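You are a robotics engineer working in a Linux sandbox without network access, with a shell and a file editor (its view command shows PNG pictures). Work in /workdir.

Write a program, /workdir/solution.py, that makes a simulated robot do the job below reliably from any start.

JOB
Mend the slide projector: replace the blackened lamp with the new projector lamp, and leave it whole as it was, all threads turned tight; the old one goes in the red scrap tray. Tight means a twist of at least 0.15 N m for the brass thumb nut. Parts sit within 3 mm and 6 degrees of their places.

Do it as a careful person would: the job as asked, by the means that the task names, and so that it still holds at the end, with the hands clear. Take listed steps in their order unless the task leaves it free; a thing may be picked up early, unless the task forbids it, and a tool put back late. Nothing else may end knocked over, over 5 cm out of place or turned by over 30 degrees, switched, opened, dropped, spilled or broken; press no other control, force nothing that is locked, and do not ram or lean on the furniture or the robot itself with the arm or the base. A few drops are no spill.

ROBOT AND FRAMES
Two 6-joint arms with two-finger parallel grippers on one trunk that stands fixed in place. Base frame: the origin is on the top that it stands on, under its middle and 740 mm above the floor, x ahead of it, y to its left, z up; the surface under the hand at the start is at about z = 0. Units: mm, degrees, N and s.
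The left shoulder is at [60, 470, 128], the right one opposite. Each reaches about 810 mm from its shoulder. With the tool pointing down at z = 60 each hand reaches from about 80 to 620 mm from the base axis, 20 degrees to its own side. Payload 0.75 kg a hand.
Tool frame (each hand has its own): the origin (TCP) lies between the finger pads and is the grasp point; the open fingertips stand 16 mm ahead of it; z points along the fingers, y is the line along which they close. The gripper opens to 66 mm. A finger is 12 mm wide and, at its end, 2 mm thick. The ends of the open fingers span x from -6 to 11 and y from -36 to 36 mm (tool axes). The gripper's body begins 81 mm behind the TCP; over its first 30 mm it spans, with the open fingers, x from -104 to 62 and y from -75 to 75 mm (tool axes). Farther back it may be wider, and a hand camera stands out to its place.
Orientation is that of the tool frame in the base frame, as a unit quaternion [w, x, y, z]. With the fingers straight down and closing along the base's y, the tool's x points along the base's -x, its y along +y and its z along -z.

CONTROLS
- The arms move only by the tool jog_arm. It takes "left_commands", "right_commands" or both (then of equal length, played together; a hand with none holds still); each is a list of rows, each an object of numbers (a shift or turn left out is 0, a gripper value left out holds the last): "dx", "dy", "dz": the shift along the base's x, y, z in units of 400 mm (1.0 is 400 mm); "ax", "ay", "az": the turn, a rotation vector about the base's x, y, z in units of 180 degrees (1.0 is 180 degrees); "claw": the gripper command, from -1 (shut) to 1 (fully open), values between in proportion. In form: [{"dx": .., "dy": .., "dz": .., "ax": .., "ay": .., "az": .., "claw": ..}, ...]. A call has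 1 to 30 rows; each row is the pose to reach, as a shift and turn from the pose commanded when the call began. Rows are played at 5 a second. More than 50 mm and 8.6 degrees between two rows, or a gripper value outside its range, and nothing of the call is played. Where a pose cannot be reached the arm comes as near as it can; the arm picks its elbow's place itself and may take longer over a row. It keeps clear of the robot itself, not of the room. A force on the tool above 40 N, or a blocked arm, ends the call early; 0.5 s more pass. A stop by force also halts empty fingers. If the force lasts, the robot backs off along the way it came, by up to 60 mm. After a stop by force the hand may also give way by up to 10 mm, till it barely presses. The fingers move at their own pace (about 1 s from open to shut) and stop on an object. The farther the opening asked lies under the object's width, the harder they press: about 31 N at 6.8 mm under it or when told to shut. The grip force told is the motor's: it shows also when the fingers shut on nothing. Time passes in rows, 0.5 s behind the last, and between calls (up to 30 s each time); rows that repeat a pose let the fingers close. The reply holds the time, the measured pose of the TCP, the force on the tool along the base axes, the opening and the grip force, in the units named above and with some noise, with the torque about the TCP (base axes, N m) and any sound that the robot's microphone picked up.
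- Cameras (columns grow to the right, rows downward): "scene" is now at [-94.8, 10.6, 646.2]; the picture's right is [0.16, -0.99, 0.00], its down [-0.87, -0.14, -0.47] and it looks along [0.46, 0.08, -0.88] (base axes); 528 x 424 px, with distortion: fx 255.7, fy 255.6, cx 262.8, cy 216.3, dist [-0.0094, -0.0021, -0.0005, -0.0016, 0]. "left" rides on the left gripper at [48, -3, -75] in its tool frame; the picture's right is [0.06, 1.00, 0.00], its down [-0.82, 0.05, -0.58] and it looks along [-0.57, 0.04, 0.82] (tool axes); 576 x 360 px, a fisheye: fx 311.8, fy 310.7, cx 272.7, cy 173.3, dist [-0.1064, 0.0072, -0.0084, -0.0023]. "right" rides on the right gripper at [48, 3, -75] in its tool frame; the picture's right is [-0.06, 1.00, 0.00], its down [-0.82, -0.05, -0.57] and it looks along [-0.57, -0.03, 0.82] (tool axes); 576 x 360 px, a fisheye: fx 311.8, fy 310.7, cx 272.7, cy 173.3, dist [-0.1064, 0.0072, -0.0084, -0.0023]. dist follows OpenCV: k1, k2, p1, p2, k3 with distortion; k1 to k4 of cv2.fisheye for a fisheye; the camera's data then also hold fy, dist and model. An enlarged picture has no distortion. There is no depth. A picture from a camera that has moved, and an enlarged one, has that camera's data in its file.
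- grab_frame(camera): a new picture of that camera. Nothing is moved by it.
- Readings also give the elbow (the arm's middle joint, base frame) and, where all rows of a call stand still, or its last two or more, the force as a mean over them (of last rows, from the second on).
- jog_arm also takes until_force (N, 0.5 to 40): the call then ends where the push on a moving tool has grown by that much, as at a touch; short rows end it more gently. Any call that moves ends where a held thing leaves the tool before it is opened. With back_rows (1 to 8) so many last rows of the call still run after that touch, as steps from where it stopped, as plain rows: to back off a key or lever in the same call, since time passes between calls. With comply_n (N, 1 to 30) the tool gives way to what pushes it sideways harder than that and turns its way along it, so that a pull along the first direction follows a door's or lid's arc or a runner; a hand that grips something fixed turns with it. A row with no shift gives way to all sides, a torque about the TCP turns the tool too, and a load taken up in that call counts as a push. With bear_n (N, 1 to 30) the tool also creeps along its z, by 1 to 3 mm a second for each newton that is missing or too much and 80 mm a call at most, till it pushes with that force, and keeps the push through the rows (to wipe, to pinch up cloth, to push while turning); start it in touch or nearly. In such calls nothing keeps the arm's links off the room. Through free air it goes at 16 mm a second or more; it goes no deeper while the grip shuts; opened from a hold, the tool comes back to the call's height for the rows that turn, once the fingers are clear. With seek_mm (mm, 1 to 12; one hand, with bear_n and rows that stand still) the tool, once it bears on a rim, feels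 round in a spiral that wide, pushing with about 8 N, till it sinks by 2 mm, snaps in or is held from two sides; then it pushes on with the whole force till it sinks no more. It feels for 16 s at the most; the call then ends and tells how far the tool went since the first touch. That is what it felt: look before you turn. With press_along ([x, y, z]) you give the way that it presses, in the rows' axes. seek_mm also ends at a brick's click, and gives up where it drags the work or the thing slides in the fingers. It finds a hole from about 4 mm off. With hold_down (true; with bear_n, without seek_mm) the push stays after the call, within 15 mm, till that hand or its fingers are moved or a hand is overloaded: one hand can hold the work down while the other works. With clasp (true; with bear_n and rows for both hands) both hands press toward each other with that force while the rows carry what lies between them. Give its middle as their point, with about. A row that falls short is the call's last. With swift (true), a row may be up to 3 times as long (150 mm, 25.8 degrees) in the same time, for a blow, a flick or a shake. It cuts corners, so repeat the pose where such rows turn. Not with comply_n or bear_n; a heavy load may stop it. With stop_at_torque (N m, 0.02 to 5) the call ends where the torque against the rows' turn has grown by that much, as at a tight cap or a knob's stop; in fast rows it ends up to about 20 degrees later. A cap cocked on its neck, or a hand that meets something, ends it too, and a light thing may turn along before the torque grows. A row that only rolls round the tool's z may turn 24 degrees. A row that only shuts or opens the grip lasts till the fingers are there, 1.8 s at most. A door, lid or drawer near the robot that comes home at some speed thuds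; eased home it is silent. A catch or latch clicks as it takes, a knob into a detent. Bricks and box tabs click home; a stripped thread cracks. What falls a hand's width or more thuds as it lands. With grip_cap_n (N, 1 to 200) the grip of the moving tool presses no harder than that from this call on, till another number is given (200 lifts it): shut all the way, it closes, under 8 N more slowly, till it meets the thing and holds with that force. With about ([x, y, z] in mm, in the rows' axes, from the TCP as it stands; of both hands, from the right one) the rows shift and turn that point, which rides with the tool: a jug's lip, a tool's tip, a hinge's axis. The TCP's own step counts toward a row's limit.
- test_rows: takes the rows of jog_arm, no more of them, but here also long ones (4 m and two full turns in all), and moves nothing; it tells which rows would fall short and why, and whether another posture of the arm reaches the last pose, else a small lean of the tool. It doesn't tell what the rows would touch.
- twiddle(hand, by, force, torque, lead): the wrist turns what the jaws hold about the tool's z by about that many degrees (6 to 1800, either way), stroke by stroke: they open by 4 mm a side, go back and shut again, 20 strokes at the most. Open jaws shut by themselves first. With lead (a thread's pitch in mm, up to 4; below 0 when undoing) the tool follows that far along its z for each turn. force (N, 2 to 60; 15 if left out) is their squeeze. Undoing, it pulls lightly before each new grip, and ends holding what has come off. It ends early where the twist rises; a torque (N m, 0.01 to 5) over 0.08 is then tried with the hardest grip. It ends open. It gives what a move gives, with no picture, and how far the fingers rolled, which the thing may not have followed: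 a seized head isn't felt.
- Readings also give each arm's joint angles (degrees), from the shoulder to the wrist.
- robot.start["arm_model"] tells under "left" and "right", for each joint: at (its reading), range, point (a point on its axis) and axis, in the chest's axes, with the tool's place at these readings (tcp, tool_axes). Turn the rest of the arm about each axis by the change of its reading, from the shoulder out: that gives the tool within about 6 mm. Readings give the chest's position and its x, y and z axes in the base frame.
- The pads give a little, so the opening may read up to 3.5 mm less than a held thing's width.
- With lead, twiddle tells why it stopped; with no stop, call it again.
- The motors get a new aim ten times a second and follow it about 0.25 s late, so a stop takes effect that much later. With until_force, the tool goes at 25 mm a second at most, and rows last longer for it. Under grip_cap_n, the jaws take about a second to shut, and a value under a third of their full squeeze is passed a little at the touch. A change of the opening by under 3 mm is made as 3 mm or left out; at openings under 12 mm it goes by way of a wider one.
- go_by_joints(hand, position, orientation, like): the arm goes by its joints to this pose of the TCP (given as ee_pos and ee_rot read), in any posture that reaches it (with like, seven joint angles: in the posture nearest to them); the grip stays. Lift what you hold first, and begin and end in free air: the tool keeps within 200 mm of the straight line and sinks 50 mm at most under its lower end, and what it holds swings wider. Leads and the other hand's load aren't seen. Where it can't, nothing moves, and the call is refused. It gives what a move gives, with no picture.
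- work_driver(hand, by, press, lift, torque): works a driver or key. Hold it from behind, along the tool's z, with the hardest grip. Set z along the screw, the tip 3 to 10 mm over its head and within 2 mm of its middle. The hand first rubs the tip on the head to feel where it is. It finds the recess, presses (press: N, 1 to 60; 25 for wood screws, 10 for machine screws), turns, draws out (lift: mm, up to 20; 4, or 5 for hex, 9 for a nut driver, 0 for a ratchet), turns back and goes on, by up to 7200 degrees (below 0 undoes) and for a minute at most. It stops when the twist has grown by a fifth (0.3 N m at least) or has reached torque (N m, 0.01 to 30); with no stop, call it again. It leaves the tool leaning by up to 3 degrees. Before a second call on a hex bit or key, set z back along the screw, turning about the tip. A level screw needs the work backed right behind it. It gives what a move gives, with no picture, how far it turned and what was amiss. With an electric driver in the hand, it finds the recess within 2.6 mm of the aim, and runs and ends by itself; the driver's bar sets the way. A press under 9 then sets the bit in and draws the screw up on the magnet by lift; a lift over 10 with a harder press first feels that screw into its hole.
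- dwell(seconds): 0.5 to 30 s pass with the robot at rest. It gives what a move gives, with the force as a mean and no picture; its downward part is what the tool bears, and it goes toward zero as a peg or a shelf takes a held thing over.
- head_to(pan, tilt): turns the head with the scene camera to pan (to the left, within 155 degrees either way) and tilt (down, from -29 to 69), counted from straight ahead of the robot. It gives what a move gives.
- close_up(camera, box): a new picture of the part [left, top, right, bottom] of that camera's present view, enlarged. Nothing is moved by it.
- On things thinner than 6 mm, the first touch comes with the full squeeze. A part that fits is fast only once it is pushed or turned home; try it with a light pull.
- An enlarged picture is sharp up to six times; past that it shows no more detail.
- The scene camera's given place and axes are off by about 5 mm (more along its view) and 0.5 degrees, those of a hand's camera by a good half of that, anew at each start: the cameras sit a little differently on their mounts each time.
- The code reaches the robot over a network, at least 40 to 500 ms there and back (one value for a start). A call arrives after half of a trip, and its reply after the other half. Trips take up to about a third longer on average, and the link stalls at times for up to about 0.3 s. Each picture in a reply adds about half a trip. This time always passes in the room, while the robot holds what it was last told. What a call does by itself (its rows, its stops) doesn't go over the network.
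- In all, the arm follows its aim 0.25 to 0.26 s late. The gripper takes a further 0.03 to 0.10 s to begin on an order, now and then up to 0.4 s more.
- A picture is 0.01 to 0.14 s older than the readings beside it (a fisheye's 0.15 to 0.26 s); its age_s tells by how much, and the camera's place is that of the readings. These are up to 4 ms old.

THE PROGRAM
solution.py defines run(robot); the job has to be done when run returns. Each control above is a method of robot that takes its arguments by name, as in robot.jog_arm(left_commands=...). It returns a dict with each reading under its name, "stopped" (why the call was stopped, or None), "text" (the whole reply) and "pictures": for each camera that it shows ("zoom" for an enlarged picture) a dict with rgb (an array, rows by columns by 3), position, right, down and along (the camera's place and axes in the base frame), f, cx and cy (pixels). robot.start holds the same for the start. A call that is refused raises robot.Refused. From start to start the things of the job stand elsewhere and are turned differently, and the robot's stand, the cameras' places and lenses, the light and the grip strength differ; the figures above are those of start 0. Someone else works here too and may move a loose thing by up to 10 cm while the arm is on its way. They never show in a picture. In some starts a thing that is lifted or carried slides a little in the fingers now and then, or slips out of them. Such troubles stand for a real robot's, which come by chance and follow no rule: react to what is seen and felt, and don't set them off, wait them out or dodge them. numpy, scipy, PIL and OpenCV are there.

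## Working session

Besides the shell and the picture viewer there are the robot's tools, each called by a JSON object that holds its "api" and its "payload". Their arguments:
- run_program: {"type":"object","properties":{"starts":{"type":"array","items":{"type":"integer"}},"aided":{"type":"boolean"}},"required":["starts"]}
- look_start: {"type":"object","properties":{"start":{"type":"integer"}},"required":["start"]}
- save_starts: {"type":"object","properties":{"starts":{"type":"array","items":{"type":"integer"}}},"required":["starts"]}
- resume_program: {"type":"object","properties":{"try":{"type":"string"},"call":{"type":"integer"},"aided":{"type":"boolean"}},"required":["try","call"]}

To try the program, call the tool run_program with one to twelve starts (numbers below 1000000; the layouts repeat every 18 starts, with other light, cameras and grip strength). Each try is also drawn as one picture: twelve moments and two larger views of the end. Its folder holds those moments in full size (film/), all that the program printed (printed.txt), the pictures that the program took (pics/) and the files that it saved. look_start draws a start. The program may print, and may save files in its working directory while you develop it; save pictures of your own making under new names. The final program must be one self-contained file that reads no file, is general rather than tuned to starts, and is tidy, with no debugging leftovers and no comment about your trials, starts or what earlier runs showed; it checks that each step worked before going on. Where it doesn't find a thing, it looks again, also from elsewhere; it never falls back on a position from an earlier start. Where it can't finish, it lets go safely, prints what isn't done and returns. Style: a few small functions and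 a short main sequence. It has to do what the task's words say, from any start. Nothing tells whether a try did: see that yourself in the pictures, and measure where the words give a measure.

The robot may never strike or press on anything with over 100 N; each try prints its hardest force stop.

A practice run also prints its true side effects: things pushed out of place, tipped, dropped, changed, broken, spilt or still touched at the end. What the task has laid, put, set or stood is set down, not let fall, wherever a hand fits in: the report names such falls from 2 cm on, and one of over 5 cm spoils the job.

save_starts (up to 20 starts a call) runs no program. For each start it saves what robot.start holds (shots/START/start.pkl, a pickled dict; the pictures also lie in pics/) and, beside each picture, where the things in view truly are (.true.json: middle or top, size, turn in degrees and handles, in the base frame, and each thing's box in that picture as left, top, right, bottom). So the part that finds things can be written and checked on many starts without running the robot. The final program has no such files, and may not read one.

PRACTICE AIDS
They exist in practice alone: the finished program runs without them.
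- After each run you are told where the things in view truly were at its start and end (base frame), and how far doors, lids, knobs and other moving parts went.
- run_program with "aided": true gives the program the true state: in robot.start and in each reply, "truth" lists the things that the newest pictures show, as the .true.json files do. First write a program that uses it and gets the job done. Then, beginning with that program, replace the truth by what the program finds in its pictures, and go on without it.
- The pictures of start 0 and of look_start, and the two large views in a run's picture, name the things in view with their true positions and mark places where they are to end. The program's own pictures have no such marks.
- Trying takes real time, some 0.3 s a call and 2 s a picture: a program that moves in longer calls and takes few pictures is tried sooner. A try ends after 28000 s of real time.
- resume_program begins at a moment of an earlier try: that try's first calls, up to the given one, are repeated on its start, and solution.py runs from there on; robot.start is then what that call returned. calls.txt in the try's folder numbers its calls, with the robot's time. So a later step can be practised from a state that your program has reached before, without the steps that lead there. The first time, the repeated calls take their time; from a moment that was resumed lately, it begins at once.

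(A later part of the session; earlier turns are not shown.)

```bash
cd /workdir && cat src/i_main.py src/d_shapes.py
```

```text
# ---------------------------------------------------------------- the job

def prepare(bench):
    survey(bench)
    for part in (bench.hood, bench.baffle):
        part.holds = [hold for hold in part.holds if bench.main.postures(
            [raised(part.now() @ hold.T, h) for h in (0, CLEAR + 5 - part.seat[2, 3])]) is not None]
    reserve(bench)


def take_off(bench, part):
    arm = bench.main
    if part.on is bench.projector:
        unscrew(bench, arm, part) if part in bench.nuts else pick(bench, arm, part)
    if part.on is arm:
        park(bench, arm)


def throw_out(bench, lamp):
    for _ in range(5):
        arm = nearest_arm(bench, bench.tray.middle())
        if in_tray(bench, lamp):
            bench.reserved = []
            return
        if lamp.on is bench.projector:
            pick(bench, bench.main, lamp)
        elif lamp.on is None:
            pick_up(bench, arm, lamp)
        elif lamp.on is arm:
            scrap(bench, arm)
        elif by_top(lamp):
            hand_over(bench, lamp.on, lamp.side_holds[:12])
        else:
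            park(bench, lamp.on, shared=True)
    raise Trouble('the old lamp is not in the tray')


def put_on(bench, part):
    arm = bench.main
    rest(bench, bench.other(arm))
    if part.on is not bench.projector:
        fetch(bench, part)
    elif part not in bench.nuts:
        pick(bench, arm, part)
    screw_on(bench, arm, part) if part in bench.nuts else seat(bench, arm)
    far, turn = misfit(bench, arm, part)
    if far > 2.4 or turn > 4:
        raise Trouble('the %s does not sit right' % part.name)


def steps_of(bench):
    covers = [*bench.nuts, bench.hood, bench.baffle, bench.chimney]
    return ([('look round', prepare, ())] + [('take off the ' + p.name, take_off, (p,)) for p in covers] +
            [('scrap the old lamp', throw_out, (bench.old,))] +
            [('fit the ' + p.name, put_on, (p,)) for p in [bench.new] + covers[::-1]] + [('draw back', draw_back, ())])


def back_off(bench, arm):
    if arm.held:
        at_projector = norm((arm.held.middle() - bench.projector.now()[:3, 3])[:2]) < 50
        arm.go(raised(arm.now(), max(CLEAR - arm.held.now()[2, 3], 0) if at_projector else 25), 6)
    elif np.abs(arm.q - REST).max() > 8:
        arm.jaws(np.clip(arm.width + 10, 30, 66))
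        arm.go(backed(arm.now(), 35), 10)


def recover(bench):
    """After a trouble: draw the hands back, and find what was lost."""
    for arm in bench.arms:
        with suppress(Trouble):
            back_off(bench, arm)
    for thing in bench.things:
        if thing.lost:
            find_again(bench, thing)
            thing.lost = False


def attempt(bench, step, things, tries=5):
    """Tells whether the step got done."""
    for count in range(tries):
        try:
            if count:
                recover(bench)
            step(bench, *things)
            return True
        except (Trouble, bench.robot.Refused) as trouble:
            print('Trouble:', trouble)
    return False


def give_up(bench):
    """Set down what is held, on a free place or else right below the hand, and draw back."""
    for arm in bench.arms:
        if arm.held and not attempt(bench, park, (arm,), 2) and arm.held:
            with suppress(Trouble, bench.robot.Refused):
                arm.feel(raised(arm.now(), -arm.now()[2, 3]), -UP, 3)
                let_go(arm, None)
    attempt(bench, draw_back, (), 2)


def run(robot):
    bench = Bench(robot)
    steps = steps_of(bench)
    for i, (_, step, things) in enumerate(steps):
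        if not attempt(bench, step, things):
            give_up(bench)
            print('Not done:', ', '.join(what for what, _, _ in steps[i:]))
            return
    print('Done.')


# ---------------------------------------------------------------- the things
# The projector's frame has its origin on the table under the lamp, with x toward the lens.
# Every other thing has its origin in the middle of its underside.

Hold = namedtuple('Hold', 'T width')        # the tool's pose in a thing's frame, and what the jaws then span
DOWN = np.diag([-1., 1, -1, 1])             # a tool that points down
TIPS = np.array([2.5, 0, 15.8])             # the middle between the fingertips


class Shape:
    """Pieces to be seen, and boxes (low corner, high corner) to keep clear of."""

    def __init__(self, pieces, boxes=None):
        self.pieces = pieces
        self.boxes = np.array(boxes or bounds(pieces), float)
        self.skin = np.vstack([skin(*b) for b in self.boxes])
        low, high = self.skin.min(0), self.skin.max(0)
        self.centre, self.size = (low + high) / 2, high - low

    def distance(self, pts):
        far = np.linalg.norm(np.maximum(np.abs(pts - self.centre) - self.size / 2, 0), axis=1)
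        near = pts[far < 40, None]
        out = np.maximum(self.boxes[:, 0] - near, near - self.boxes[:, 1])
        far[far < 40] = (np.linalg.norm(np.maximum(out, 0), axis=2) + np.minimum(out.max(2), 0)).min(1)
        return far


class Thing(Shape):
    """T is its pose on what it is `on`: an arm, the projector, or None for the table.

    period: the turn after which it looks the same (0 if round); rests: how it can lie about;
    seat: its place on the projector; mouths: heights over the seat at which it meets something that it must fit."""

    def __init__(self, name, pieces, tint, period, rests=(np.eye(4),), boxes=None,
                 seat=None, mouths=(), holds=(), side_holds=(), squeeze=20, weight=0.):
        super().__init__(pieces, boxes)
        self.name, self.tint, self.period, self.rests = name, tint, period, rests
        self.seat, self.mouths, self.holds, self.side_holds = seat, mouths, holds, side_holds
        self.squeeze, self.weight = squeeze, weight
        self.corners = np.vstack([s.pts for s in pieces])
        self.on, self.T, self.lost = None, None, False

    def now(self):
        return self.T if self.on is None else self.on.now() @ self.T

    def put_at(self, T, on):
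        self.on, self.T = on, T if on is None else inv(on.now()) @ T

    def middle(self):
        return apply(self.now(), self.centre)

    def resting(self, place, yaw, rest):
        """Its pose on the table with its middle over that place."""
        return flat(*place[:2], 0, yaw) @ pose(-apply(rest, self.centre) * (1, 1, 0)) @ rest

    def upright(self):
        return self.now()[2, 2] > 0.8


def bounds(pieces):
    return [(s.pts.min(0), s.pts.max(0)) for s in pieces if isinstance(s, Solid)]


def skin(low, high, step=16):
    """Points on a box."""
    grid = np.stack(np.meshgrid(*[np.linspace(a, b, int((b - a) / step) + 2) for a, b in zip(low, high)]), -1).reshape(-1, 3)
    return grid[(np.isclose(grid, low) | np.isclose(grid, high)).any(1)]


def blocks(*spans):
    return Shape([box(*s) for s in spans])


def from_above(depth, width, yaws, tilts=(0,), tips=TIPS):
    """Holds with the fingertips down to this height of the thing."""
    return [Hold(flat(0, 0, depth + abs(tilt) / 12, yaw) @ DOWN @ spin(1, tilt) @ pose(-tips), width)
            for tilt in tilts for yaw in yaws]


def from_side(places, past, tilts):
    """Holds across a round thing at (height, width), the fingertips so far past its axis, the tool tilted toward its top."""
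    return [Hold(flat(0, 0, height) @ spin(1, 90 + tilt) @ spin(2, flip) @ pose(p * UP - TIPS), width)
            for p in past for height, width in places for tilt in tilts for flip in (180, 0)]


def tipped(angle, height):
    return pose(height * UP) @ spin(1, angle)


def rounded(x, y, r, z):
    corners = np.repeat([(1, 1, 0), (-1, 1, 0), (-1, -1, 0), (1, -1, 0)], 4, 0)
    return corners * (x - r, y - r, 0) + ring(r, z, n=16)


def make_projector():
    body = [box((-58.8, 190.8), (-58.8, 58.8), (0, 34), 4, tint='dark'), box((59, 72), (-45, 45), (30, 125), 2.5),
            box((72, 116), (-36, 36), (26, 120), 7.7, tint='teal'), box((62.2, 68), (-74.8, 74.8), (64, 111.7)),
            lathe([(27, 110), (27, 146.2)], (0, 84), 'x', tint='teal'), lathe([(24, 140), (24, 168)], (0, 84), 'x'),
            lathe([(25, 167), (25, 186)], (0, 84), 'x', tint='dark')]
    posts = [lathe(profile, (0, y), n=16) for y in (-38, 38)
             for profile in ([(5.5, 34), (5.5, 139)], [(2.9, 139), (2.9, 173.5), (2.3, 174.4)])]
    socket = [lathe([(19, 34), (19, 46)]), Mark(ring(6.3, 44), UP)]
    return Thing('projector', body + posts + socket, 'teal', 360)


def make_nut(y):
    pieces = [lathe([(11.7, 19.5), (11.7, 31)], tint='brass'), lathe([(6.5, 0), (6.5, 19.6)], tint='brass')]
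    return Thing('thumb nut', pieces, 'brass', 0, (np.eye(4), tipped(180, 31), tipped(90, 11.7), tipped(75, 6.5)),
                 seat=flat(0, y, 162), mouths=(12.4,), holds=from_above(13, 23.4, (0, 90, 180, 270), tips=TIPS * UP),
                 side_holds=from_side([(25, 23.4)], (6,), (45, 38)) + from_side([(10, 13)], (4,), (-45, -38)))


def make_hood():
    pieces = [box((-47, 47), (-53, 53), (0, 128), tint='teal'), box((-28, 28), (-12, 12), (127, 145.3), 3, tint='dark')]
    tilts = (0, -12, 12, -22, 22, -32, 32)
    return Thing('hood', pieces, 'teal', 180, seat=flat(0, 0, 34), mouths=(107, 15), squeeze=200, weight=1.,
                 holds=from_above(129, 24, (0, 180), tilts) + from_above(129, 56, (90, 270), tilts[1:]))


def make_baffle():
    slots = [Mark([(-30, y - 0.9, 1.5), (30, y - 0.9, 1.5), (30, y + 0.9, 1.5), (-30, y + 0.9, 1.5)], UP)
             for y in (-26, -20, -14, 14, 20, 26)]
    pieces = [box((-41, 41), (-47, 47), (0, 1.5), tint='copper'), box((-18, 18), (-6, 6), (0, 17), 2)] + slots
    return Thing('heat baffle', pieces, 'copper', 180, seat=flat(0, 0, 139), mouths=(35.4, 23), squeeze=200,
                 holds=from_above(2.7, 12, (0, 180), (0, -12, 12)))


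def make_chimney():
    pieces = [lathe([(23, 0), (23, 26.3)]), Mark(ring(20, 26.3), UP), lathe([(22.3, 26.5), (22.3, 73)], hides=False, shows=False),
              lathe([(22.9, 73), (22.9, 96.5), (22.5, 100.5)], sharp=50), Mark(ring(5.8, 100.5), UP),
              lathe([(22, 99), (22, 100)], tint='steel', shows=False)]
    return Thing('chimney', pieces, 'steel', 0, (np.eye(4), tipped(180, 100.5), tipped(90, 23)),
                 seat=flat(0, 0, 34), mouths=(84, 12), holds=from_above(80, 45.5, (70, 110, 250, 290), (0, -12, 12)),
                 side_holds=from_side([(66, 45)], (8,), (45, 38)) + from_side([(36, 45)], (8,), (-45, -38)))


def make_lamp(name, dome):
    pieces = [lathe([(3.9, 0), (5.9, 2.8), (5.9, 11.5)], n=16), lathe([(14.4, 11.5), (14.4, 27.7)], tint='brass'),
              lathe([(14.4, 27.7), (16, 32), (16, 73)], hides=dome == 'dark'),
              lathe([(16, 73), (15.2, 80), (10.8, 85), (1, 87.5)], tint=dome)]
    return Thing(name, pieces, 'brass' if dome == 'dark' else dome, 0, (tipped(90, 18),), seat=flat(0, 0, 35), mouths=(11,), squeeze=28,
                 holds=from_above(65, 32, (70, 110, 250, 290)),
                 side_holds=from_side([(38, 32), (20, 28.8), (45, 32), (56, 32), (67, 32)], (8, 4), (0, -20, 20)))


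def make_tray():
    pieces = [Solid(np.vstack([rounded(64, 49, 9, 0), rounded(65, 50, 9, 29.5)]), 'red', sharp=100, hides=False),
              Mark(rounded(62, 47, 6, 30), UP)]
    walls = [((-65, -50, 0), (-62, 50, 30)), ((62, -50, 0), (65, 50, 30)), ((-65, -50, 0), (65, -47, 30)), ((-65, 47, 0), (65, 50, 30))]
    return Thing('scrap tray', pieces, 'red', 180, boxes=walls + [((-65, -50, 0), (65, 50, 3))])


def make_board():
    pieces = [box((-55, 55), (-45, 45), (0, 7.6), tint='wood'), box((-15, 15), (-7, 23), (7.6, 20.8), tint='wood'),
              Mark(ring(6.7, 20.8, (0, 8)), UP)]
    return Thing('lamp board', pieces, 'wood', 360)


# ---------------------------------------------------------------- the robot's own shape

def make_finger(side):
    """A finger in the tool's frame, with the jaws shut; it is seen a little too thick, so that it hides its own edges."""
    z = np.r_[np.linspace(15.8, -50, 9), -78]
    x0, x1, y0, y1 = (np.interp(-z, (-15.8, 50), ends) for ends in ((-0.9, -24.7), (8.7, 24.1), (0, 6.5), (1.8, 23.1)))
    corners = np.array([[(x, side * y, h) for x in (a, b) for y in (c, d)] for a, b, c, d, h in zip(x0, x1, y0, y1, z)])
    finger = Shape([Solid(np.vstack([corners[[0, -2, -1]].reshape(-1, 3) + d for d in product((-1, 1), (-0.8, 0.8), (0.6,))]))],
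                   [(corners[i:i + 2].min((0, 1)), corners[i:i + 2].max((0, 1))) for i in range(9)])
    finger.skin = np.vstack([corners, (corners[:, :2] + corners[:, 2:]).repeat(2, 1) / 2]).reshape(-1, 3)
    finger.exact = [Solid(corners[[0, -2]].reshape(-1, 3), sharp=100)]
    return finger


FINGERS = {side: make_finger(side) for side in (-1, 1)}
HAND = blocks(((-22, 24), (-75, 75), (-112, -78)), ((-28, 28), (-32, 32), (-230, -105)),
              ((-106, -20), (-24, 24), (-142, -92)), ((20, 62), (-10, 10), (-100, -70)))
FOREARM, UPPER_ARM = blocks(((-35, 35), (-35, 35), (-30, 320))), blocks(((-40, 40), (-35, 35), (165, 330)))
POLE = Shape([Solid([(x - z * 0.3, y, z) for x in (-26, 26) for y in (-26, 26) for z in (0, 520)]), box((-48, 48), (-48, 48), (0, 20))],
             [((-48, -48, 0), (48, 48, 20))] + [((-50 - z * 0.3, -26, z), (26 - z * 0.3, 26, z + 80)) for z in range(0, 640, 80)])
FOOT = blocks(((-105, 105), (-45, 45), (-128, -103)), ((-75, 75), (-100, 100), (-128, -103)),
              ((-60, 60), (-60, 60), (-128, 60)), ((-210, -50), (-50, 50), (-128, -45)))
FOOT = Shape(FOOT.pieces, [*FOOT.boxes, ((-76, -76, -128), (76, 76, 62)), ((-100, -100, -128), (100, 100, -30))])    # the arms keep off
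```

```bash
cd /workdir && cat src/e_arm.py src/g_moves.py
```

```text
# ---------------------------------------------------------------- what is believed, the head and the arms

class Trouble(Exception):
    """A step did not work."""


def lose(thing):
    thing.lost = True
    raise Trouble('the %s is not where it should be' % thing.name)


class Belief:
    """A Gaussian over named groups of numbers, improved by measurements."""

    def __init__(self, **spreads):
        ends = np.cumsum([len(s) for s in spreads.values()])
        self.part = {k: np.arange(e - len(s), e) for (k, s), e in zip(spreads.items(), ends)}
        self.x, self.cov = np.zeros(ends[-1]), np.diag(np.concatenate(list(spreads.values())) ** 2.)

    def __getitem__(self, name):
        return self.x[self.part[name]]

    def slopes(self, names, f, x):
        at = lambda y: f(*[y[self.part[n]] for n in names])
        value = at(x)
        J = np.zeros((len(value), len(x)))
        for i in np.concatenate([self.part[n] for n in names]):
            J[:, i] = (at(x + 0.01 * (np.arange(len(x)) == i)) - value) / 0.01
        return value, J

    def learn(self, sightings):
        """Each sighting is (names, f, covariance), where f(the named groups) should be zero."""
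        x = self.x
        noise = block_diag(*[s[2] for s in sightings])
        for _ in range(3):
            parts = [self.slopes(names, f, x) for names, f, _ in sightings]
            miss, J = np.concatenate([p[0] for p in parts]), np.vstack([p[1] for p in parts])
            gain = np.linalg.solve(J @ self.cov @ J.T + noise, J @ self.cov).T
            x = self.x - gain @ (miss + J @ (self.x - x))
        self.x, self.cov = x, self.cov - gain @ J @ self.cov
        self.cov = (self.cov + self.cov.T) / 2

    def loosen(self, name, spread):
        self.cov[self.part[name], self.part[name]] += np.asarray(spread, float) ** 2


def enlarged(robot, camera, lens, T, point, radius):
    """A close picture of a ball round the point, from a camera at T."""
    q = apply(inv(T), point)
    uv = np.clip(lens.pixels(q), 30, (lens.w - 30, lens.h - 30))
    half = max(np.arctan2(radius, norm(q)) * lens.f[0], 30)
    frame = np.clip(np.r_[uv - half, uv + half], 0, (lens.w, lens.h) * 2)
    return View(robot.close_up(camera=camera, box=frame.tolist())['pictures']['zoom'])


class Head:
    """The scene camera. A view's pose(x) is the camera's true pose if its group of the belief is x."""
    side, held, spread = 'head', None, np.array([4, 4, 6, 0.4, 0.4, 0.4])

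    def __init__(self, robot, belief):
        self.robot, self.belief, self.lens = robot, belief, View(robot.start['pictures']['scene'])

    def placed(self, view):
        within = inv(self.lens.T) @ view.T
        view.pose = lambda x: self.lens.T @ nudge(x) @ within
        view.T = view.pose(self.belief['head'])
        return view

    def wide(self):
        return self.placed(View(self.robot.grab_frame(camera='scene')['pictures']['scene']))

    def picture(self, point, radius):
        return self.placed(enlarged(self.robot, 'scene', self.lens, self.lens.T @ nudge(self.belief['head']), point, radius))


class Lag:
    """How far each joint comes to rest behind its aim, learned as the arm moves.

    It is a sum of a constant, the sag under the arm's weight and under a load, and a friction that grows with the weight."""

    def __init__(self, chain):
        self.chain = chain
        self.gains = np.array([[0, 0, 0, 0.3, 0], [0, 0.6, 0.3, 0.35, 0.15], [0, 0.6, 0.3, 0.35, 0.15]] + [[0, 0.6, 0.6, 0.1, 0]] * 3)
        self.cov = np.array([np.diag([0.2, 0.4, 0.2, 0.15, 0.1]) ** 2] * 6)

    def terms(self, q, load, sign):
        lever, sign = self.chain.rises(q) / np.radians(300), np.broadcast_to(sign, 6)
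        return np.column_stack([np.ones(6), lever, lever * load, sign, sign * np.abs(lever)])

    def __call__(self, q, load, sign):
        return (self.terms(q, load, sign) * self.gains).sum(1)

    def learn(self, q, load, sign, lag):
        terms, miss = self.terms(q, load, sign), np.clip(lag - self(q, load, sign), -1, 1)
        for j in np.nonzero(sign)[0]:
            self.cov[j] += np.diag([0.06, 0, 0, 0.02, 0]) ** 2
            pull = self.cov[j] @ terms[j]
            gain = pull / (terms[j] @ pull + 0.13 ** 2)
            self.gains[j] += gain * miss[j]
            self.cov[j] -= np.outer(gain, pull)


class Arm:
    """One arm. Poses given to it and told by it are true ones: readings corrected by the belief."""
    # Joint zeros, joint scales, sag, sag under a load, the arm's foot, the camera's mount.
    spread = np.r_[1.5, 1.5, 1.5, 3, 3, 3, [0.4] * 6, [0.5] * 6, [0.3] * 6, [2] * 3, [0.3] * 3, [3] * 3, [0.25] * 3]

    def __init__(self, robot, side, belief):
        self.robot, self.side, self.belief = robot, side, belief
        self.chain = Chain(robot.start, side)
        self.lag, self.slid = Lag(self.chain), np.zeros(6)
        self.held, self.span, self.snapped, self.barred = None, 0., False, []
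        self.take_in(robot.start)
        self.lens = View(robot.start['pictures'][side])
        self.mount, self.aim = inv(self.read) @ self.lens.T, self.read

    # -- where it is

    def take_in(self, reply):
        s = self.side
        w, x, y, z = reply[s + '_ee_rot']
        self.width, self.torque = reply[s + '_gripper_width'], np.array(reply[s + '_ft_torque'])
        self.q = np.array(reply[s + '_joint angles'])[self.chain.real] * self.chain.sense
        self.set_reading(pose(reply[s + '_ee_pos'], Rotation.from_quat([x, y, z, w]).as_matrix()))

    def set_reading(self, T):
        self.read, self.q = T, self.chain.near(T, self.q)

    def load(self):
        return self.held.weight if self.held else 0.

    def links(self, q, x=None, load=None):
        """The true poses of tool, upper arm and forearm at the read joint angles q."""
        x = self.belief[self.side] if x is None else x
        bend = (x[12:18] + x[18:24] * (self.load() if load is None else load)) * self.chain.rises(q) / np.radians(300)
        q = q + x[:6] + x[6:12] * np.sin(np.radians(q - (60, 0, 90, 0, 90, 0))) + bend
        return nudge(x[24:30]) @ np.array(self.chain.links(q))

    def now(self):
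        return self.links(self.q)[0]

    def camera(self, x=None):
        """The camera's true pose in the tool's frame."""
        return self.mount @ nudge((self.belief[self.side] if x is None else x)[30:])

    def shapes(self, q=None, width=None):
        """Its fingers, hand and links with their poses."""
        tool, upper, fore = self.links(self.q if q is None else q)
        half = (self.width if width is None else width) / 2
        return [(FINGERS[s], tool @ pose((0, s * half, 0))) for s in FINGERS] + [(HAND, tool), (FOREARM, fore), (UPPER_ARM, upper)]

    def joints_for(self, goal, q):
        """The joint angles, near q, to be read when the tool truly is at goal; None if out of reach."""
        for _ in range(3):
            q = self.chain.solve(moved(self.chain.tool(q), gap(self.links(q)[0], goal)), q)
            if q is None:
                return None
        return q

    def posture(self, goal, near=None):
        """Joint angles for goal that leave some room to the joints' ends and to the wrist's dead point, or None."""
        q = min(self.chain.postures(goal), key=lambda q: abs(q[3]), default=None) if near is None else near
        q = None if q is None else self.joints_for(goal, q)
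        roomy = q is not None and np.all(np.abs(q - self.chain.range.T).min(0) > (8, 2, 6, 8, 1.5, 8)) and abs(q[4]) > 14
        roomy = roomy and all(np.abs(q - bad).max() > 12 for bad in self.barred)
        return q if roomy and (near is None or np.abs(q - near).max() < 70) else None

    def postures(self, goals):
        """The same for poses that the tool passes one after the other; None unless it reaches all."""
        qs = []
        for goal in goals:
            qs.append(self.posture(goal, qs[-1] if qs else None))
            if qs[-1] is None:
                return None
        return np.array(qs)

    # -- moving

    def call(self, name, aim, **arguments):
        """A move to a new commanded pose. Tells whether a twist that was asked for has ended it."""
        reply = getattr(self.robot, name)(**arguments)
        self.take_in(reply)
        self.snapped, stopped = 'snap' in reply['text'], reply['stopped']
        self.aim = self.chain.tool(self.q + self.lag(self.q, self.load(), 0)) if stopped else aim
        if self.held and self.width < self.span - 5:
            lose(self.release(None))
        if stopped and 'stop_at_torque' not in arguments:
            raise Trouble('the %s arm was stopped: %s' % (self.side, stopped))
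        return bool(stopped)

    def aimed(self):
        """The joint angles of the commanded pose."""
        return self.chain.near(self.aim, self.q)

    def rows(self, steps, width=None, **options):
        """Play shifts and turns of the commanded pose; the jaws get their order with the first."""
        rows = [dict(zip(('dx', 'dy', 'dz', 'ax', 'ay', 'az'), np.r_[s[:3] / 400, s[3:] / 180].tolist())) for s in steps]
        if width is not None:
            rows[0]['claw'] = float(np.clip(width / 33 - 1, -1, 1))
        return self.call('jog_arm', moved(self.aim, steps[-1]), **{self.side + '_commands': rows}, **options)

    def jaws(self, width, **options):
        self.rows([np.zeros(6)], width, **options)

    def go(self, goal, pace=25.):
        """Straight to goal, `pace` mm a row, allowing for the joints' friction."""
        start, end = self.q, self.joints_for(goal, self.q)
        if end is None or np.abs(end - start).max() > 100:
            raise Trouble('the %s arm does not reach' % self.side)
        self.slid = np.sign(end - start) * (np.abs(end - start) > 0.06)
        back, ahead, wanted = (self.lag(end, self.load(), sign) for sign in (-1, 1, self.slid))
        lead = np.where(self.slid, wanted, np.clip(self.aimed() - start, back, np.maximum(ahead, back)))
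        way = gap(self.aim, self.chain.tool(end + lead))
        n = int(np.clip(np.ceil(max(norm(way[:3]) / pace, norm(way[3:]) / 6)), 1, 30))
        slack = gap(self.aim, self.chain.tool(start + lead)) * (n > 1) * (norm(self.aimed() - start - lead) < 3)
        self.rows([slack + (way - slack) * (i + 1) / n for i in range(n)])

    def adapt(self):
        """After a move through free air: learn how far the joints that were to move trail their aim."""
        self.lag.learn(self.q, self.load(), self.slid, self.aimed() - self.q)

    def settle(self, goal, within=0.6, point=TIPS, tries=5):
        """Go on correcting till that point of the tool is within so many mm of its place."""
        for _ in range(tries):
            if norm((apply(self.now(), point) - apply(goal, point)) @ goal[:3, :3] * (1, 1, 0.4)) < within:
                break
            self.go(goal)
            self.adapt()

    def feel(self, goal, way, give, beyond=0., step=2.5):
        """Step along `way` to goal and beyond, till something keeps the tool `give` mm behind. Returns how far goal still is."""
        short = lambda: (goal - self.now())[:3, 3] @ way
        aim = short()
        while short() - aim < give and aim > -beyond:
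            aim = max(aim - step, -beyond)
            self.go(pose(-aim * way) @ goal, step)
            if self.snapped:
                break
        return short()

    def press(self, force):
        """Bear down by so many more newtons; each soft joint takes its share, so that the tool does not tilt."""
        give = -0.0143 * force * self.chain.rises(self.q)
        self.rows([gap(self.aim, self.chain.tool(self.aimed() + give))] * 2)

    def swing(self, end):
        """To these joint angles, all joints moving evenly; piece by piece where the robot refuses the whole way."""
        first, middle, last = self.chain.tool(np.linspace(self.q, end, 3))[:, :3, 3]
        try:
            if norm(middle - (first + last) / 2) < 150:
                return self.by_joints(end)
        except self.robot.Refused:
            if np.abs(end - self.q).max() < 25:
                self.go(self.links(end)[0], 15)
                if np.abs(end - self.q).max() > 4:
                    raise Trouble('the %s arm is in its own way' % self.side)
                return
        self.swing((self.q + end) / 2)
        self.swing(end)

    def by_joints(self, end):
        self.slid = np.where(np.abs(end - self.q) > 1, np.sign(end - self.q), 0)
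        end = np.clip(end + self.lag(end, self.load(), self.slid), *(self.chain.range + (0.3, -0.3)).T)
        aim = self.chain.tool(end)
        x, y, z, w = Rotation.from_matrix(aim[:3, :3]).as_quat()
        self.call('go_by_joints', aim, hand=self.side, position=aim[:3, 3].tolist(), orientation=[w, x, y, z],
                  like=np.insert(end * self.chain.sense, 2, 0).tolist())
        self.adapt()

    def roll(self, by, ahead, width, **options):
        """Set the jaws, then turn the wrist about the tool's z and go so far along it."""
        n, z = int(abs(by) / 23) + 1, self.aim[:3, 2]
        return self.rows([np.r_[z * ahead, z * by] * i / n for i in range(n + 1)], width, **options)

    def twist(self, by):
        """Turn the wrist on a little and rest. Returns the torque against the turn."""
        z = self.aim[:3, 2]
        self.rows([np.r_[0, 0, 0, z * by]] * 4)
        return -self.torque @ z

    # -- holding

    def grasp(self, thing, width):
        self.jaws(0, grip_cap_n=thing.squeeze)
        self.jaws(0)
        if not width - 5 < self.width < width + 3:
            self.jaws(width + 14)
            raise Trouble('the fingers missed the %s' % thing.name)
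        self.held, self.span = thing, self.width
        thing.put_at(thing.now(), self)

    def release(self, onto):
        thing, self.held = self.held, None
        thing.put_at(thing.now(), onto)
        return thing

    # -- its camera

    def placed(self, view):
        """A view's pose(x) is the camera's true pose if the arm's group of the belief is x."""
        self.set_reading(view.T @ inv(self.mount))
        q, load = self.q, self.load()
        view.pose = lambda x: self.links(q, x, load)[0] @ self.camera(x)
        view.T = view.pose(self.belief[self.side])
        return view

    def wide(self):
        return self.placed(View(self.robot.grab_frame(camera=self.side)['pictures'][self.side]))

    def picture(self, point, radius):
        return self.placed(enlarged(self.robot, self.side, self.lens, self.now() @ self.camera(), point, radius))


# ---------------------------------------------------------------- moving about

REST = np.array([0., -25, 92, 0, 108, 0])
LIFTS = [np.array([0, -back, fold, 0, back - fold, 0]) for back, fold in ((10, -4), (20, -8), (32, -8), (40, 15), (55, 25))]


def way(bench, arm, end, want, trials):
    """Postures that lead to `end` with the wanted room, or None. Ways grow from both ends: by lifts, then by trial."""
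    ends, dice = np.array([arm.q, end]), np.random.default_rng(trials)
    tight = bench.rooms(arm, ends) - 1.5

    def clear(a, b):
        qs = np.linspace(a, b, int(np.abs((b - a) * (1, 1, 1, 0.6, 0.6, 0.3)).max() / 3) + 2)
        need = np.where(np.abs(qs[:, None] - ends).max(2) < 15, tight, want).min(1)
        return np.all(bench.rooms(arm, qs) >= np.minimum(need, want))

    if clear(*ends):
        return [end]
    grown = [[arm.q]], [[end]]
    for i in range(2 * len(LIFTS) + trials):
        mine, theirs = grown[i % 2], grown[1 - i % 2]
        if i < 2 * len(LIFTS):
            path, step = mine[0], LIFTS[i // 2]
        else:
            path, step = mine[dice.integers(len(mine))], dice.uniform() * dice.normal(LIFTS[1], (30, 15, 20, 30, 30, 80))
        q = np.clip(path[-1] + step, *(arm.chain.range + (3, -3)).T)
        if clear(path[-1], q):
            mine.append(path + [q])
            for other in theirs[:6] if i < 2 * len(LIFTS) else sorted(theirs, key=lambda p: norm(p[-1] - q))[:2]:
                if clear(q, other[-1]):
                    whole = mine[-1] + other[::-1]
                    return (whole[::-1] if i % 2 else whole)[1:]
    return None


def swing(bench, arm, end):
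    """To these joint angles by a clear way. They stay barred to the arm if it does not get there."""
    arm.barred.append(end)
    for want, trials in ((7, 0), (2, 0), (5, 150), (-2, 400)):
        postures = way(bench, arm, end, want, trials)
        if postures:
            for q in postures:
                arm.swing(q)
            arm.barred.pop()
            return
    raise Trouble('the %s arm has no clear way' % arm.side)


def reach(bench, arm, goal, q):
    """To a pose and its posture: straight if it is near."""
    way = gap(arm.now(), goal)
    if norm(way[:3]) < 60 and norm(way[3:]) < 12:
        arm.go(goal, 15)
    else:
        swing(bench, arm, q)


def rest(bench, arm):
    if np.abs(arm.q - REST).max() > 8:
        swing(bench, arm, REST)


def draw_back(bench):
    for arm in bench.arms:
        rest(bench, arm)


def choose(options, rate, what, spare=0):
    """The first option with room to spare, else the roomiest. rate(option) gives (room, postures) or None."""
    rated = []
    for option in options:
        rating = rate(option)
        if rating is not None:
            rated.append((rating[0], option, rating[1]))
            if rating[0] >= spare:
                break
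    if not rated or max(r[0] for r in rated) < -4:
        raise Trouble('there is no room to ' + what)
    return max(rated, key=lambda r: r[0])[1:]


def rate_path(bench, arm, goals, width=None, skip=(), other=None):
    """Room along tool poses from the innermost to the outermost; at that one, the things in skip count too."""
    qs = arm.postures(goals)
    if qs is None:
        return None
    path = np.vstack([np.linspace(a, b, 3, endpoint=False) for a, b in zip(qs, qs[1:])] + [qs[-1:]])
    return min(bench.room(arm, path, width, skip, other), bench.room(arm, qs[-1], width, (), other)), qs


def facing(arm, point, roll, tilt, far):
    """A tool pose from which the camera sees the point from so far, just clear of the fingers."""
    ahead = arm.mount[:3, 3] + far * unit(arm.mount[:3, 2] - 0.08 * arm.mount[:3, 1])
    return flat(*point, bearing(point - arm.chain.shoulder)) @ spin(1, -tilt) @ spin(2, roll) @ DOWN @ pose(-ahead)


def peer(bench, arm, point, far, rolls=(0, -60, 60, -120, 120), least=0):
    """Bring the camera to bear on a point."""
    def rate(T):
        q = arm.posture(T)
        return None if q is None else (bench.room(arm, q) - 15, q)
    views = [facing(arm, point, roll, tilt, far + more) for more in (0, 40, 80, 130) for tilt in range(least, 60, 12) for roll in rolls]
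    swing(bench, arm, choose(views, rate, 'look')[1])


# ---------------------------------------------------------------- getting to know the bench

def nearest_arm(bench, point):
    return min(bench.arms, key=lambda arm: norm((point - arm.chain.shoulder)[:2]))


def find(bench, thing, arm=None):
    """Find a thing that is on the table: from where the hand is, from the head, and then from elsewhere."""
    near = thing.middle() if thing.T is not None else None
    if arm and not arm.held and bench.spot(arm, thing, near):
        return
    for arms in [[arm for arm in bench.arms if not arm.held], bench.arms][:1 + any(arm.held for arm in bench.arms)]:
        for arm in arms:
            rest(bench, arm)
        if bench.spot(bench.head, thing):
            return
    places = [t.middle() for t in (thing, bench.board, bench.projector) if t.T is not None]
    for place in places + [np.array([x, y, 0.]) for x in (300, 120) for y in (-250, 250)]:
        arm = nearest_arm(bench, place)
        for rolls in ((0, -40, 40), (100, -100, 140, -140)):
            try:
                rest(bench, bench.other(arm))
                peer(bench, arm, place * (1, 1, 0), 300, rolls)
            except Trouble:
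                continue
            if not arm.held and bench.spot(arm, thing):
                return
    raise Trouble('the %s is not to be found' % thing.name)


def find_again(bench, thing):
    """Find a thing that fell or was moved: back on its seat, caught above it, or on the table."""
    projector, last = bench.projector, thing.now()
    over_seat = thing.seat is not None and norm((thing.middle() - apply(projector.now() @ thing.seat, thing.centre))[:2]) < 60
    on_table = None, thing.resting(thing.middle(), bearing(last[:, 0]), thing.rests[0])
    thing.on, thing.T = (projector, thing.seat) if over_seat else on_table
    for height in (0, *thing.mouths) * over_seat:
        draw_back(bench)
        thing.T = raised(thing.seat, height)
        with suppress(Trouble):
            return bench.sight(bench.head, thing)
    thing.on, thing.T = on_table
    find(bench, thing)


def calibrate(bench, arm):
    """Look at the projector from several sides, to learn where hand and camera truly are."""
    arm.jaws(30)
    bench.sight_fingers(arm)
    arm.jaws(66)
    views = [((0, 30), 0, 290, 7.), ((80, 50), 0, 220, 5.), ((0, 30), 24, 220, 3.), ((-80, -50), 0, 220, 3.), ((130, -130, 0), 0, 220, 3.)]
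    for rolls, least, far, doubt in views:
        peer(bench, arm, apply(bench.projector.now(), (20, 0, 130)), far, rolls, least)
        bench.sight(arm, doubt=doubt, radius=0.4 * far)
    rest(bench, arm)


def survey(bench):
    """Find the projector, measure all cameras against it, and then find the rest."""
    head = bench.head
    draw_back(bench)
    view = head.wide()
    if not bench.spot(head, bench.projector, view=view):
        find(bench, bench.projector)
    bench.sight(head, doubt=4., radius=140)
    bench.map_table(view)
    bench.main = nearest_arm(bench, bench.hood.middle())
    for arm in (bench.main, bench.other(bench.main)):
        calibrate(bench, arm)
    view = head.wide()
    missing = [t for t in (bench.tray, bench.board, bench.new) if not bench.spot(head, t, view=view)]
    bench.map_table(view)
    for thing in missing:
        with suppress(*[Trouble] * (thing is bench.board)):
            find(bench, thing)
```

```bash
cd /workdir && cat src/f_bench.py src/a_geom.py
```

```text
# ---------------------------------------------------------------- the bench: seeing

CELL, CORNER = 10., np.array([-400., -800.])        # the map of the table
TALL = 280.                                         # height taken for anything large that is not known
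SURE = 0.65                                         # share of its outline by which a thing counts as seen


class Bench:
    """The table with its things, the robot's eyes and arms, and what is known of them."""

    def __init__(self, robot):
        self.belief = Belief(left=Arm.spread, right=Arm.spread, head=Head.spread, projector=np.array([30, 30, 10]))
        self.robot, self.head = robot, Head(robot, self.belief)
        self.arms = [Arm(robot, side, self.belief) for side in ('left', 'right')]
        self.projector, self.tray, self.board = make_projector(), make_tray(), make_board()
        self.nuts, self.hood, self.baffle, self.chimney = [make_nut(-38), make_nut(38)], make_hood(), make_baffle(), make_chimney()
        self.old, self.new = make_lamp('old lamp', 'dark'), make_lamp('new lamp', 'blue')
        parts = [*self.nuts, self.hood, self.baffle, self.chimney, self.old]
        for part in parts:
            part.on, part.T = self.projector, part.seat
        self.things = [self.projector, *parts, self.new, self.tray, self.board]
        self.stand = [(POLE, np.eye(4))] + [(FOOT, pose(arm.chain.shoulder)) for arm in self.arms]
        self.bare = self.to_wall = None
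        self.reserved = []

    def known(self):
        return [t for t in self.things if (t.on if isinstance(t.on, Thing) else t).T is not None]

    def other(self, arm):
        return self.arms[arm is self.arms[0]]

    def shown_on(self, thing):
        """The parts on a thing, but for those under the hood."""
        return [t for t in self.things if t.on is thing and (self.hood.on is not thing or t in (self.hood, *self.nuts))]

    def robot_in(self, view, eye):
        """The robot's own pieces, as that eye sees them."""
        shapes = self.stand + [s for arm in self.arms for s in arm.shapes()[:2 if arm is eye else 5]]
        return [(shape.pieces, inv(view.T) @ T) for shape, T in shapes]

    def scene(self, view, eye, without=()):
        return [(t.pieces, inv(view.T) @ t.now()) for t in self.known() if t not in without] + self.robot_in(view, eye)

    def fit(self, view, eye, loose, camera=np.full(6, 1e-3), slides=None):
        """Fit things, each loose = {thing: (frame, spread)} about its frame, and the camera; the first thing leads.

        Returns the fit, the first thing's share, and the things' poses. slides: reach, in mm, of a search beforehand."""
        things = list(loose)
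        before = [inv(frame) @ t.now() for t, (frame, _) in loose.items()]
        rest = self.scene(view, eye, things)
        poses = lambda x: [frame @ nudge(v) @ T for (frame, _), v, T in zip(loose.values(), x[6:].reshape(-1, 6), before)]

        def scenes(x):
            fixed, free = inv(view.T), inv(view.T @ nudge(x[:6]))
            return [[(t.pieces, (fixed if t.on is eye else free) @ T) for t, T in zip(things, poses(x))] + rest]

        spread = np.concatenate([camera] + [s for _, s in loose.values()])
        used, middle = range(len(things)), apply(inv(view.T), things[0].middle())
        px, whole = view.f[0] / norm(middle), camera[3] > 0.1

        def slid(x, most):
            for turn in shifts(view, scenes(x)[0], used, int(np.clip(slides * px, 8, 130)), most):
                way = loose[things[0]][0][:3, :3].T @ view.T[:3, :3] @ (rot(turn).T @ middle - middle)
                yield x + np.r_[(np.r_[0, 0, 0, turn, 0, 0, 0] if whole else np.r_[np.zeros(6), way]), np.zeros(len(x) - 9)]

        def starts():
            yield np.zeros(len(spread))
            if slides:
                yield from slid(np.zeros(len(spread)), 2)
                for x in np.random.default_rng(0).normal(size=(10, len(spread))):
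                    yield from slid(x * spread * (np.arange(len(x)) < 12), 1)

        best, steps = (-1, None), (max(2.2 * px, 8), max(1.4 * px, 6), 5, 3, 2, 1.5, 1.5)
        for i, x in enumerate(starts()):
            fit = Fit([view], scenes, spread, used, x, steps)
            best = max(best, (fit.share(None if whole or len(things) > 1 else 0, max(1.2, 0.35 * px)), fit), key=lambda b: b[0])
            if best[0] > 0.85 - 0.03 * i:
                break
        return best[1], best[0], poses(best[1].x)

    def play_of(self, thing, eye, doubt):
        """The frame about which a thing may be off, and by how much."""
        if thing.on is eye:
            return eye.now() @ pose(TIPS), np.array([doubt + 1.5, 0.5, doubt + 1.5, 1, doubt + 4, 1.5])
        tilt = 1.5 if thing.on is None and thing.upright() else 4
        return pose(thing.middle()), np.array([doubt, doubt, min(doubt, 4), tilt, tilt, 1 + doubt / 2])

    def look(self, eye, thing, doubt=3., view=None):
        """Measure a thing that is within about `doubt` mm of where it is thought to be. Returns how well it was seen."""
        view = view or eye.picture(thing.middle(), norm(thing.size) / 2 + 4 + 1.5 * doubt)
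        loose = {t: self.play_of(thing, eye, doubt) for t in [thing] + self.shown_on(thing)}
        _, share, poses = self.fit(view, eye, loose, slides=2.5 * doubt * (doubt > 2))
        if share < SURE + 0.1 and doubt < 5:
            return self.look(eye, thing, 7.)
        if share > SURE:
            thing.put_at(poses[0], thing.on)
        return share

    def sight(self, eye, part=None, doubt=1.5, radius=75):
        """Measure the eye against the projector, and with it the thing in its hand and the given part."""
        projector, shown = self.projector, self.hood if self.hood.on is eye else part
        view = eye.picture(shown.middle() if shown else apply(projector.now(), (20, 0, 115)),
                           radius + 2 * doubt + 25 * (self.hood.on is eye))
        loose = {projector: (projector.now(), np.full(6, 1e-3))}
        for t in self.known():
            if t is part or t.on is eye:
                loose[t] = self.play_of(t, eye, 1.5 if t.on is eye else 3.)
            elif t in self.shown_on(projector):
                loose[t] = t.now(), np.array([0.4, 0.4, 0.3, 0.15, 0.15, 0.4])
        fit, share, poses = self.fit(view, eye, loose, np.repeat([1.6, 0.45], 3) * doubt, 4 * doubt * (doubt > 2))
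        if share < (0.7 if doubt < 8 else 0.6):
            if doubt > 8:
                lose(projector)
            if eye.held:
                self.look(eye, eye.held, 7.)
            return self.sight(eye, part, 9., radius + 20)
        place, seen = projector.now(), inv(view.T @ nudge(fit.x[:6])) @ projector.now()
        for k, (t, T) in enumerate(zip(loose, poses)):
            if (t is part or t.on is eye) and fit.share(k, 2) > 0.6:
                t.put_at(T, t.on)
            elif t is part:
                lose(t)

        def miss(x, p):
            d = seen @ inv(place @ flat(p[0], p[1], 0, p[2])) @ view.pose(x)
            return np.r_[d[:3, 3], rotvec(d)]

        self.belief.loosen('projector', np.array([0.15, 0.15, 0.05]) * (100 if doubt > 8 else 1))
        self.belief.loosen(eye.side, 0.03 * (np.arange(len(eye.spread)) < 6))
        self.learn([((eye.side, 'projector'), miss, fit.cov[:6, :6] + np.diag([0.15] * 3 + [0.04] * 3) ** 2)])

    def learn(self, sightings):
        self.belief.learn(sightings)
        x, y, yaw = self.belief['projector']
        self.projector.T = self.projector.T @ flat(x, y, 0, yaw)
        self.belief.x[self.belief.part['projector']] = 0

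    def sight_fingers(self, arm):
        """Measure the camera against its own fingers."""
        view, mount = arm.picture(apply(arm.now(), (0, 0, 0)), 38), arm.belief[arm.side][30:]
        scenes = lambda x: [[(FINGERS[s].exact, inv(arm.camera() @ nudge(x[:6])) @ pose((0, s * (arm.width + x[6]) / 2, 0)))
                             for s in FINGERS]]
        tips = apply(inv(arm.camera()), TIPS)
        starts = [np.r_[tips - rot(turn).T @ tips, np.zeros(4)] for turn in shifts(view, scenes(np.zeros(7))[0], (0, 1), 70, 3)]
        fit = max((Fit([view], scenes, [4] * 3 + [0.3] * 3 + [0.5], (0, 1), x, (14, 10, 7, 5, 3, 2, 2)) for x in starts),
                  key=lambda f: f.share(px=2))
        if fit.share(px=2) > 0.8:
            self.learn([((arm.side,), lambda x: x[30:] - mount - fit.x[:6], fit.cov[:6, :6] + np.diag([0.3] * 3 + [0.1] * 3) ** 2)])

    def spot(self, eye, thing, near=None, view=None):
        """Find a thing on the table by its colours, and make sure of it by its edges."""
        view, was = view or eye.wide(), (thing.on, thing.T)
        parts = [t for t in self.things if t.on is thing]
        drawn = [(thing.pieces, np.eye(4))] + [(t.pieces, t.T) for t in self.shown_on(thing)]
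        likely = lambda p: (self.to_wall is None or self.on_map(self.to_wall, p) > 15) and (
            norm(p) < 750 if near is None else norm((p - near)[:2]) < 170)
        found, close, at = [], None, None
        for T in guesses(view, thing, drawn, self.scene(view, eye, [thing, self.board, self.tray] + parts), likely):
            best = max([f[0] for f in found], default=0)
            thing.on, thing.T = None, T
            if best > 0.85 or best > 0.7 and norm(thing.middle() - at) > 25:
                break
            if close is None or norm(thing.middle() - at) > 25:
                at = thing.middle()
                close = eye.picture(at, norm(thing.size) / 2 + 25)
            found.append((self.look(eye, thing, 8., close), thing.T))
        share, T = max(found, key=lambda f: f[0], default=(0, None))
        if share < SURE:
            thing.on, thing.T = was
            return False
        if thing.period == 180 and was[1] is not None and was[0] is None and T[:3, 0] @ was[1][:3, 0] < 0:
            T = T @ spin(2, 180)
        thing.T = flat(*T[:2, 3], 0, bearing(T[:, 0])) if thing is self.projector else T
        self.belief.loosen('projector', np.array([4, 4, 1.5]) * (thing is self.projector))
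        return True

    # -- room

    def map_table(self, view):
        """For each cell of the table's level: how far to the edge of the bare table, and to something large and unknown."""
        cells = np.moveaxis(np.mgrid[:120, :160], 0, -1) * CELL + CORNER
        q = apply(inv(view.T), np.dstack([cells, np.zeros(cells.shape[:2])]))
        uv = view.pixels(q)
        u, v = np.clip(uv, 0, (view.w - 1, view.h - 1)).round().astype(int).transpose(2, 0, 1)
        covered = cv2.dilate(paint(view, self.scene(view, self.head)), np.ones((9, 9)))
        seen = view.inside(uv) & (q[..., 2] > 0.5 * np.linalg.norm(q, axis=2)) & (covered[v, u] == 0)
        bare = seen & (cv2.medianBlur(tinted(view, table_hue(view), 'table'), 5)[v, u] > 0.15)
        bare = ndimage.binary_opening(bare | ~seen, iterations=3) & bare
        other = ~bare[tuple(ndimage.distance_transform_edt(~seen, return_distances=False, return_indices=True))]
        label, _ = ndimage.label(ndimage.binary_opening(other, iterations=2, border_value=1))
        large = (label > 0) & (np.bincount(label.ravel())[label] > 500)
        self.bare, self.to_wall = (CELL * ndimage.distance_transform_edt(m) for m in (bare, ~large))

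    @staticmethod
    def on_map(values, pts):
        return ndimage.map_coordinates(values, ((np.atleast_2d(pts)[:, :2] - CORNER) / CELL).T, order=1, mode='nearest')

    def clearance(self, pts, shapes, walls=True):
        far = np.full(len(pts), 99.)
        if self.to_wall is not None:
            to_wall = np.hypot(np.maximum(self.on_map(self.to_wall, pts) - CELL, 0), np.maximum(pts[:, 2] - TALL, 0))
            far = np.where(walls, to_wall, far)
        for shape, T in shapes:
            far = np.minimum(far, shape.distance(apply(inv(T), pts)))
        return far

    def obstacles(self, arm, skip=()):
        return [(t, t.now()) for t in self.known() if t.on is not arm and t not in skip] + self.stand

    def room(self, *what):
        return float(self.rooms(*what).min())

    def rooms(self, arm, qs, width=None, skip=(), other=None):
        """The room, beyond a margin, that the arm has at each of these sets of joint angles.

        Things in skip don't count; other: the other arm's shapes, if it is to be elsewhere by then."""
        own, margins = arm.shapes(np.atleast_2d(qs), width), [1.5, 1.5, 7, 12, 13]
        if arm.held and arm.held not in skip:
            own, margins = own + [(arm.held, own[2][1] @ arm.held.T)], margins + [4]
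        pts = np.hstack([apply(T, shape.skin) for shape, T in own])
        margin = np.broadcast_to(np.repeat(margins, [len(shape.skin) for shape, _ in own]), pts.shape[:2])
        shapes = self.obstacles(arm, skip) + (self.other(arm).shapes() if other is None else other)
        far = self.clearance(pts.reshape(-1, 3), shapes, margin.ravel() < 13).reshape(margin.shape)
        return (np.minimum(far, pts[..., 2]) - margin).min(1)
from collections import namedtuple
from contextlib import suppress
from functools import lru_cache
from itertools import product

import numpy as np
import cv2
from scipy import ndimage
from scipy.linalg import block_diag
from scipy.spatial import ConvexHull
from scipy.spatial.transform import Rotation

UP = np.array([0., 0., 1.])


# ---------------------------------------------------------------- poses (4 x 4, mm and degrees)

def pose(p=(0, 0, 0), R=None):
    T = np.eye(4)
    T[:3, 3] = p
    if R is not None:
        T[:3, :3] = R
    return T


def rot(v):
    return cv2.Rodrigues(np.radians(np.asarray(v, float)))[0]


def rotvec(R):
    return Rotation.from_matrix(R[:3, :3]).as_rotvec(degrees=True)


def spin(axis, angle):
    """Turns about x, y or z (0, 1, 2), for one angle or many."""
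    i, j, a = (axis + 1) % 3, (axis + 2) % 3, np.radians(angle)
    T = np.zeros(np.shape(a) + (4, 4)) + np.eye(4)
    T[..., i, i], T[..., i, j], T[..., j, i], T[..., j, j] = np.cos(a), -np.sin(a), np.sin(a), np.cos(a)
    return T


def flat(x, y, z=0., yaw=0.):
    return pose((x, y, z)) @ spin(2, yaw)


def inv(T):
    return pose(-T[:3, :3].T @ T[:3, 3], T[:3, :3].T)


def apply(T, pts):
    """Points moved by one pose or by many."""
    return np.asarray(pts, float) @ np.swapaxes(T[..., :3, :3], -1, -2) + (T[:3, 3] if T.ndim == 2 else T[:, None, :3, 3])


def nudge(v):
    return pose(v[:3], rot(v[3:]))


def gap(A, B):
    """Shift and turn, along the base axes, that take pose A to pose B."""
    return np.r_[B[:3, 3] - A[:3, 3], rotvec(B[:3, :3] @ A[:3, :3].T)]


def moved(T, v):
    return pose(T[:3, 3] + v[:3], rot(v[3:]) @ T[:3, :3])


def raised(T, by):
    return pose(by * UP) @ T


def backed(T, by):
    return T @ pose(-by * UP)


def bearing(v):
    return np.degrees(np.arctan2(v[1], v[0]))


def wrap(a, period=360.):
    return (a + period / 2) % period - period / 2


def unit(v):
    v = np.asarray(v, float)
    return v / np.maximum(np.linalg.norm(v, axis=-1, keepdims=True), 1e-9)


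def norm(v):
    return float(np.linalg.norm(v))


# ---------------------------------------------------------------- pictures

class View:
    """A picture with its lens; T is the camera's pose."""

    def __init__(self, pic):
        self.rgb = np.asarray(pic['rgb'])
        self.h, self.w = self.rgb.shape[:2]
        axes = np.column_stack([pic['right'], pic['down'], pic['along']])
        self.T = pose(pic['position'], Rotation.from_matrix(axes).as_matrix())
        self.f = np.array([pic['f'], pic.get('fy', pic['f'])])
        self.c = np.array([pic['cx'], pic['cy']])
        self.dist = pic.get('dist')
        self.fisheye = pic.get('model') == 'fisheye'

    def pixels(self, q):
        """Pixels of points given in the camera's frame."""
        q = np.asarray(q, float)
        k = self.dist
        if self.fisheye:
            r = np.maximum(np.hypot(q[..., 0], q[..., 1]), 1e-9)
            a = np.arctan2(r, q[..., 2])
            b = np.minimum(a, 1.15) ** 2
            xy = q[..., :2] * (a * (1 + b * (k[0] + b * (k[1] + b * (k[2] + b * k[3])))) / r)[..., None]
        else:
            xy = q[..., :2] / np.maximum(q[..., 2:], 1.)
            if k is not None:
                x, y = xy[..., 0], xy[..., 1]
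                b = np.minimum(x * x + y * y, 3.)
                s = 1 + b * (k[0] + b * (k[1] + b * k[4]))
                xy = np.stack([x * s + 2 * k[2] * x * y + k[3] * (b + 2 * x * x),
                               y * s + k[2] * (b + 2 * y * y) + 2 * k[3] * x * y], -1)
        return xy * self.f + self.c

    def rays(self, uv):
        """Unit rays, in the camera's frame, through these pixels."""
        want = (np.asarray(uv, float) - self.c) / self.f
        xy = want.copy()
        for _ in range(12):
            if self.fisheye:
                a = np.maximum(np.linalg.norm(xy, axis=-1, keepdims=True), 1e-9)
                q = np.concatenate([xy / a * np.sin(a), np.cos(a)], -1)
            else:
                q = unit(np.concatenate([xy, np.ones_like(xy[..., :1])], -1))
            xy = xy + want - (self.pixels(q * 1000) - self.c) / self.f
        return q

    def inside(self, uv, margin=0):
        return ((uv[..., 0] >= margin) & (uv[..., 0] <= self.w - 1 - margin) &
                (uv[..., 1] >= margin) & (uv[..., 1] <= self.h - 1 - margin))
```

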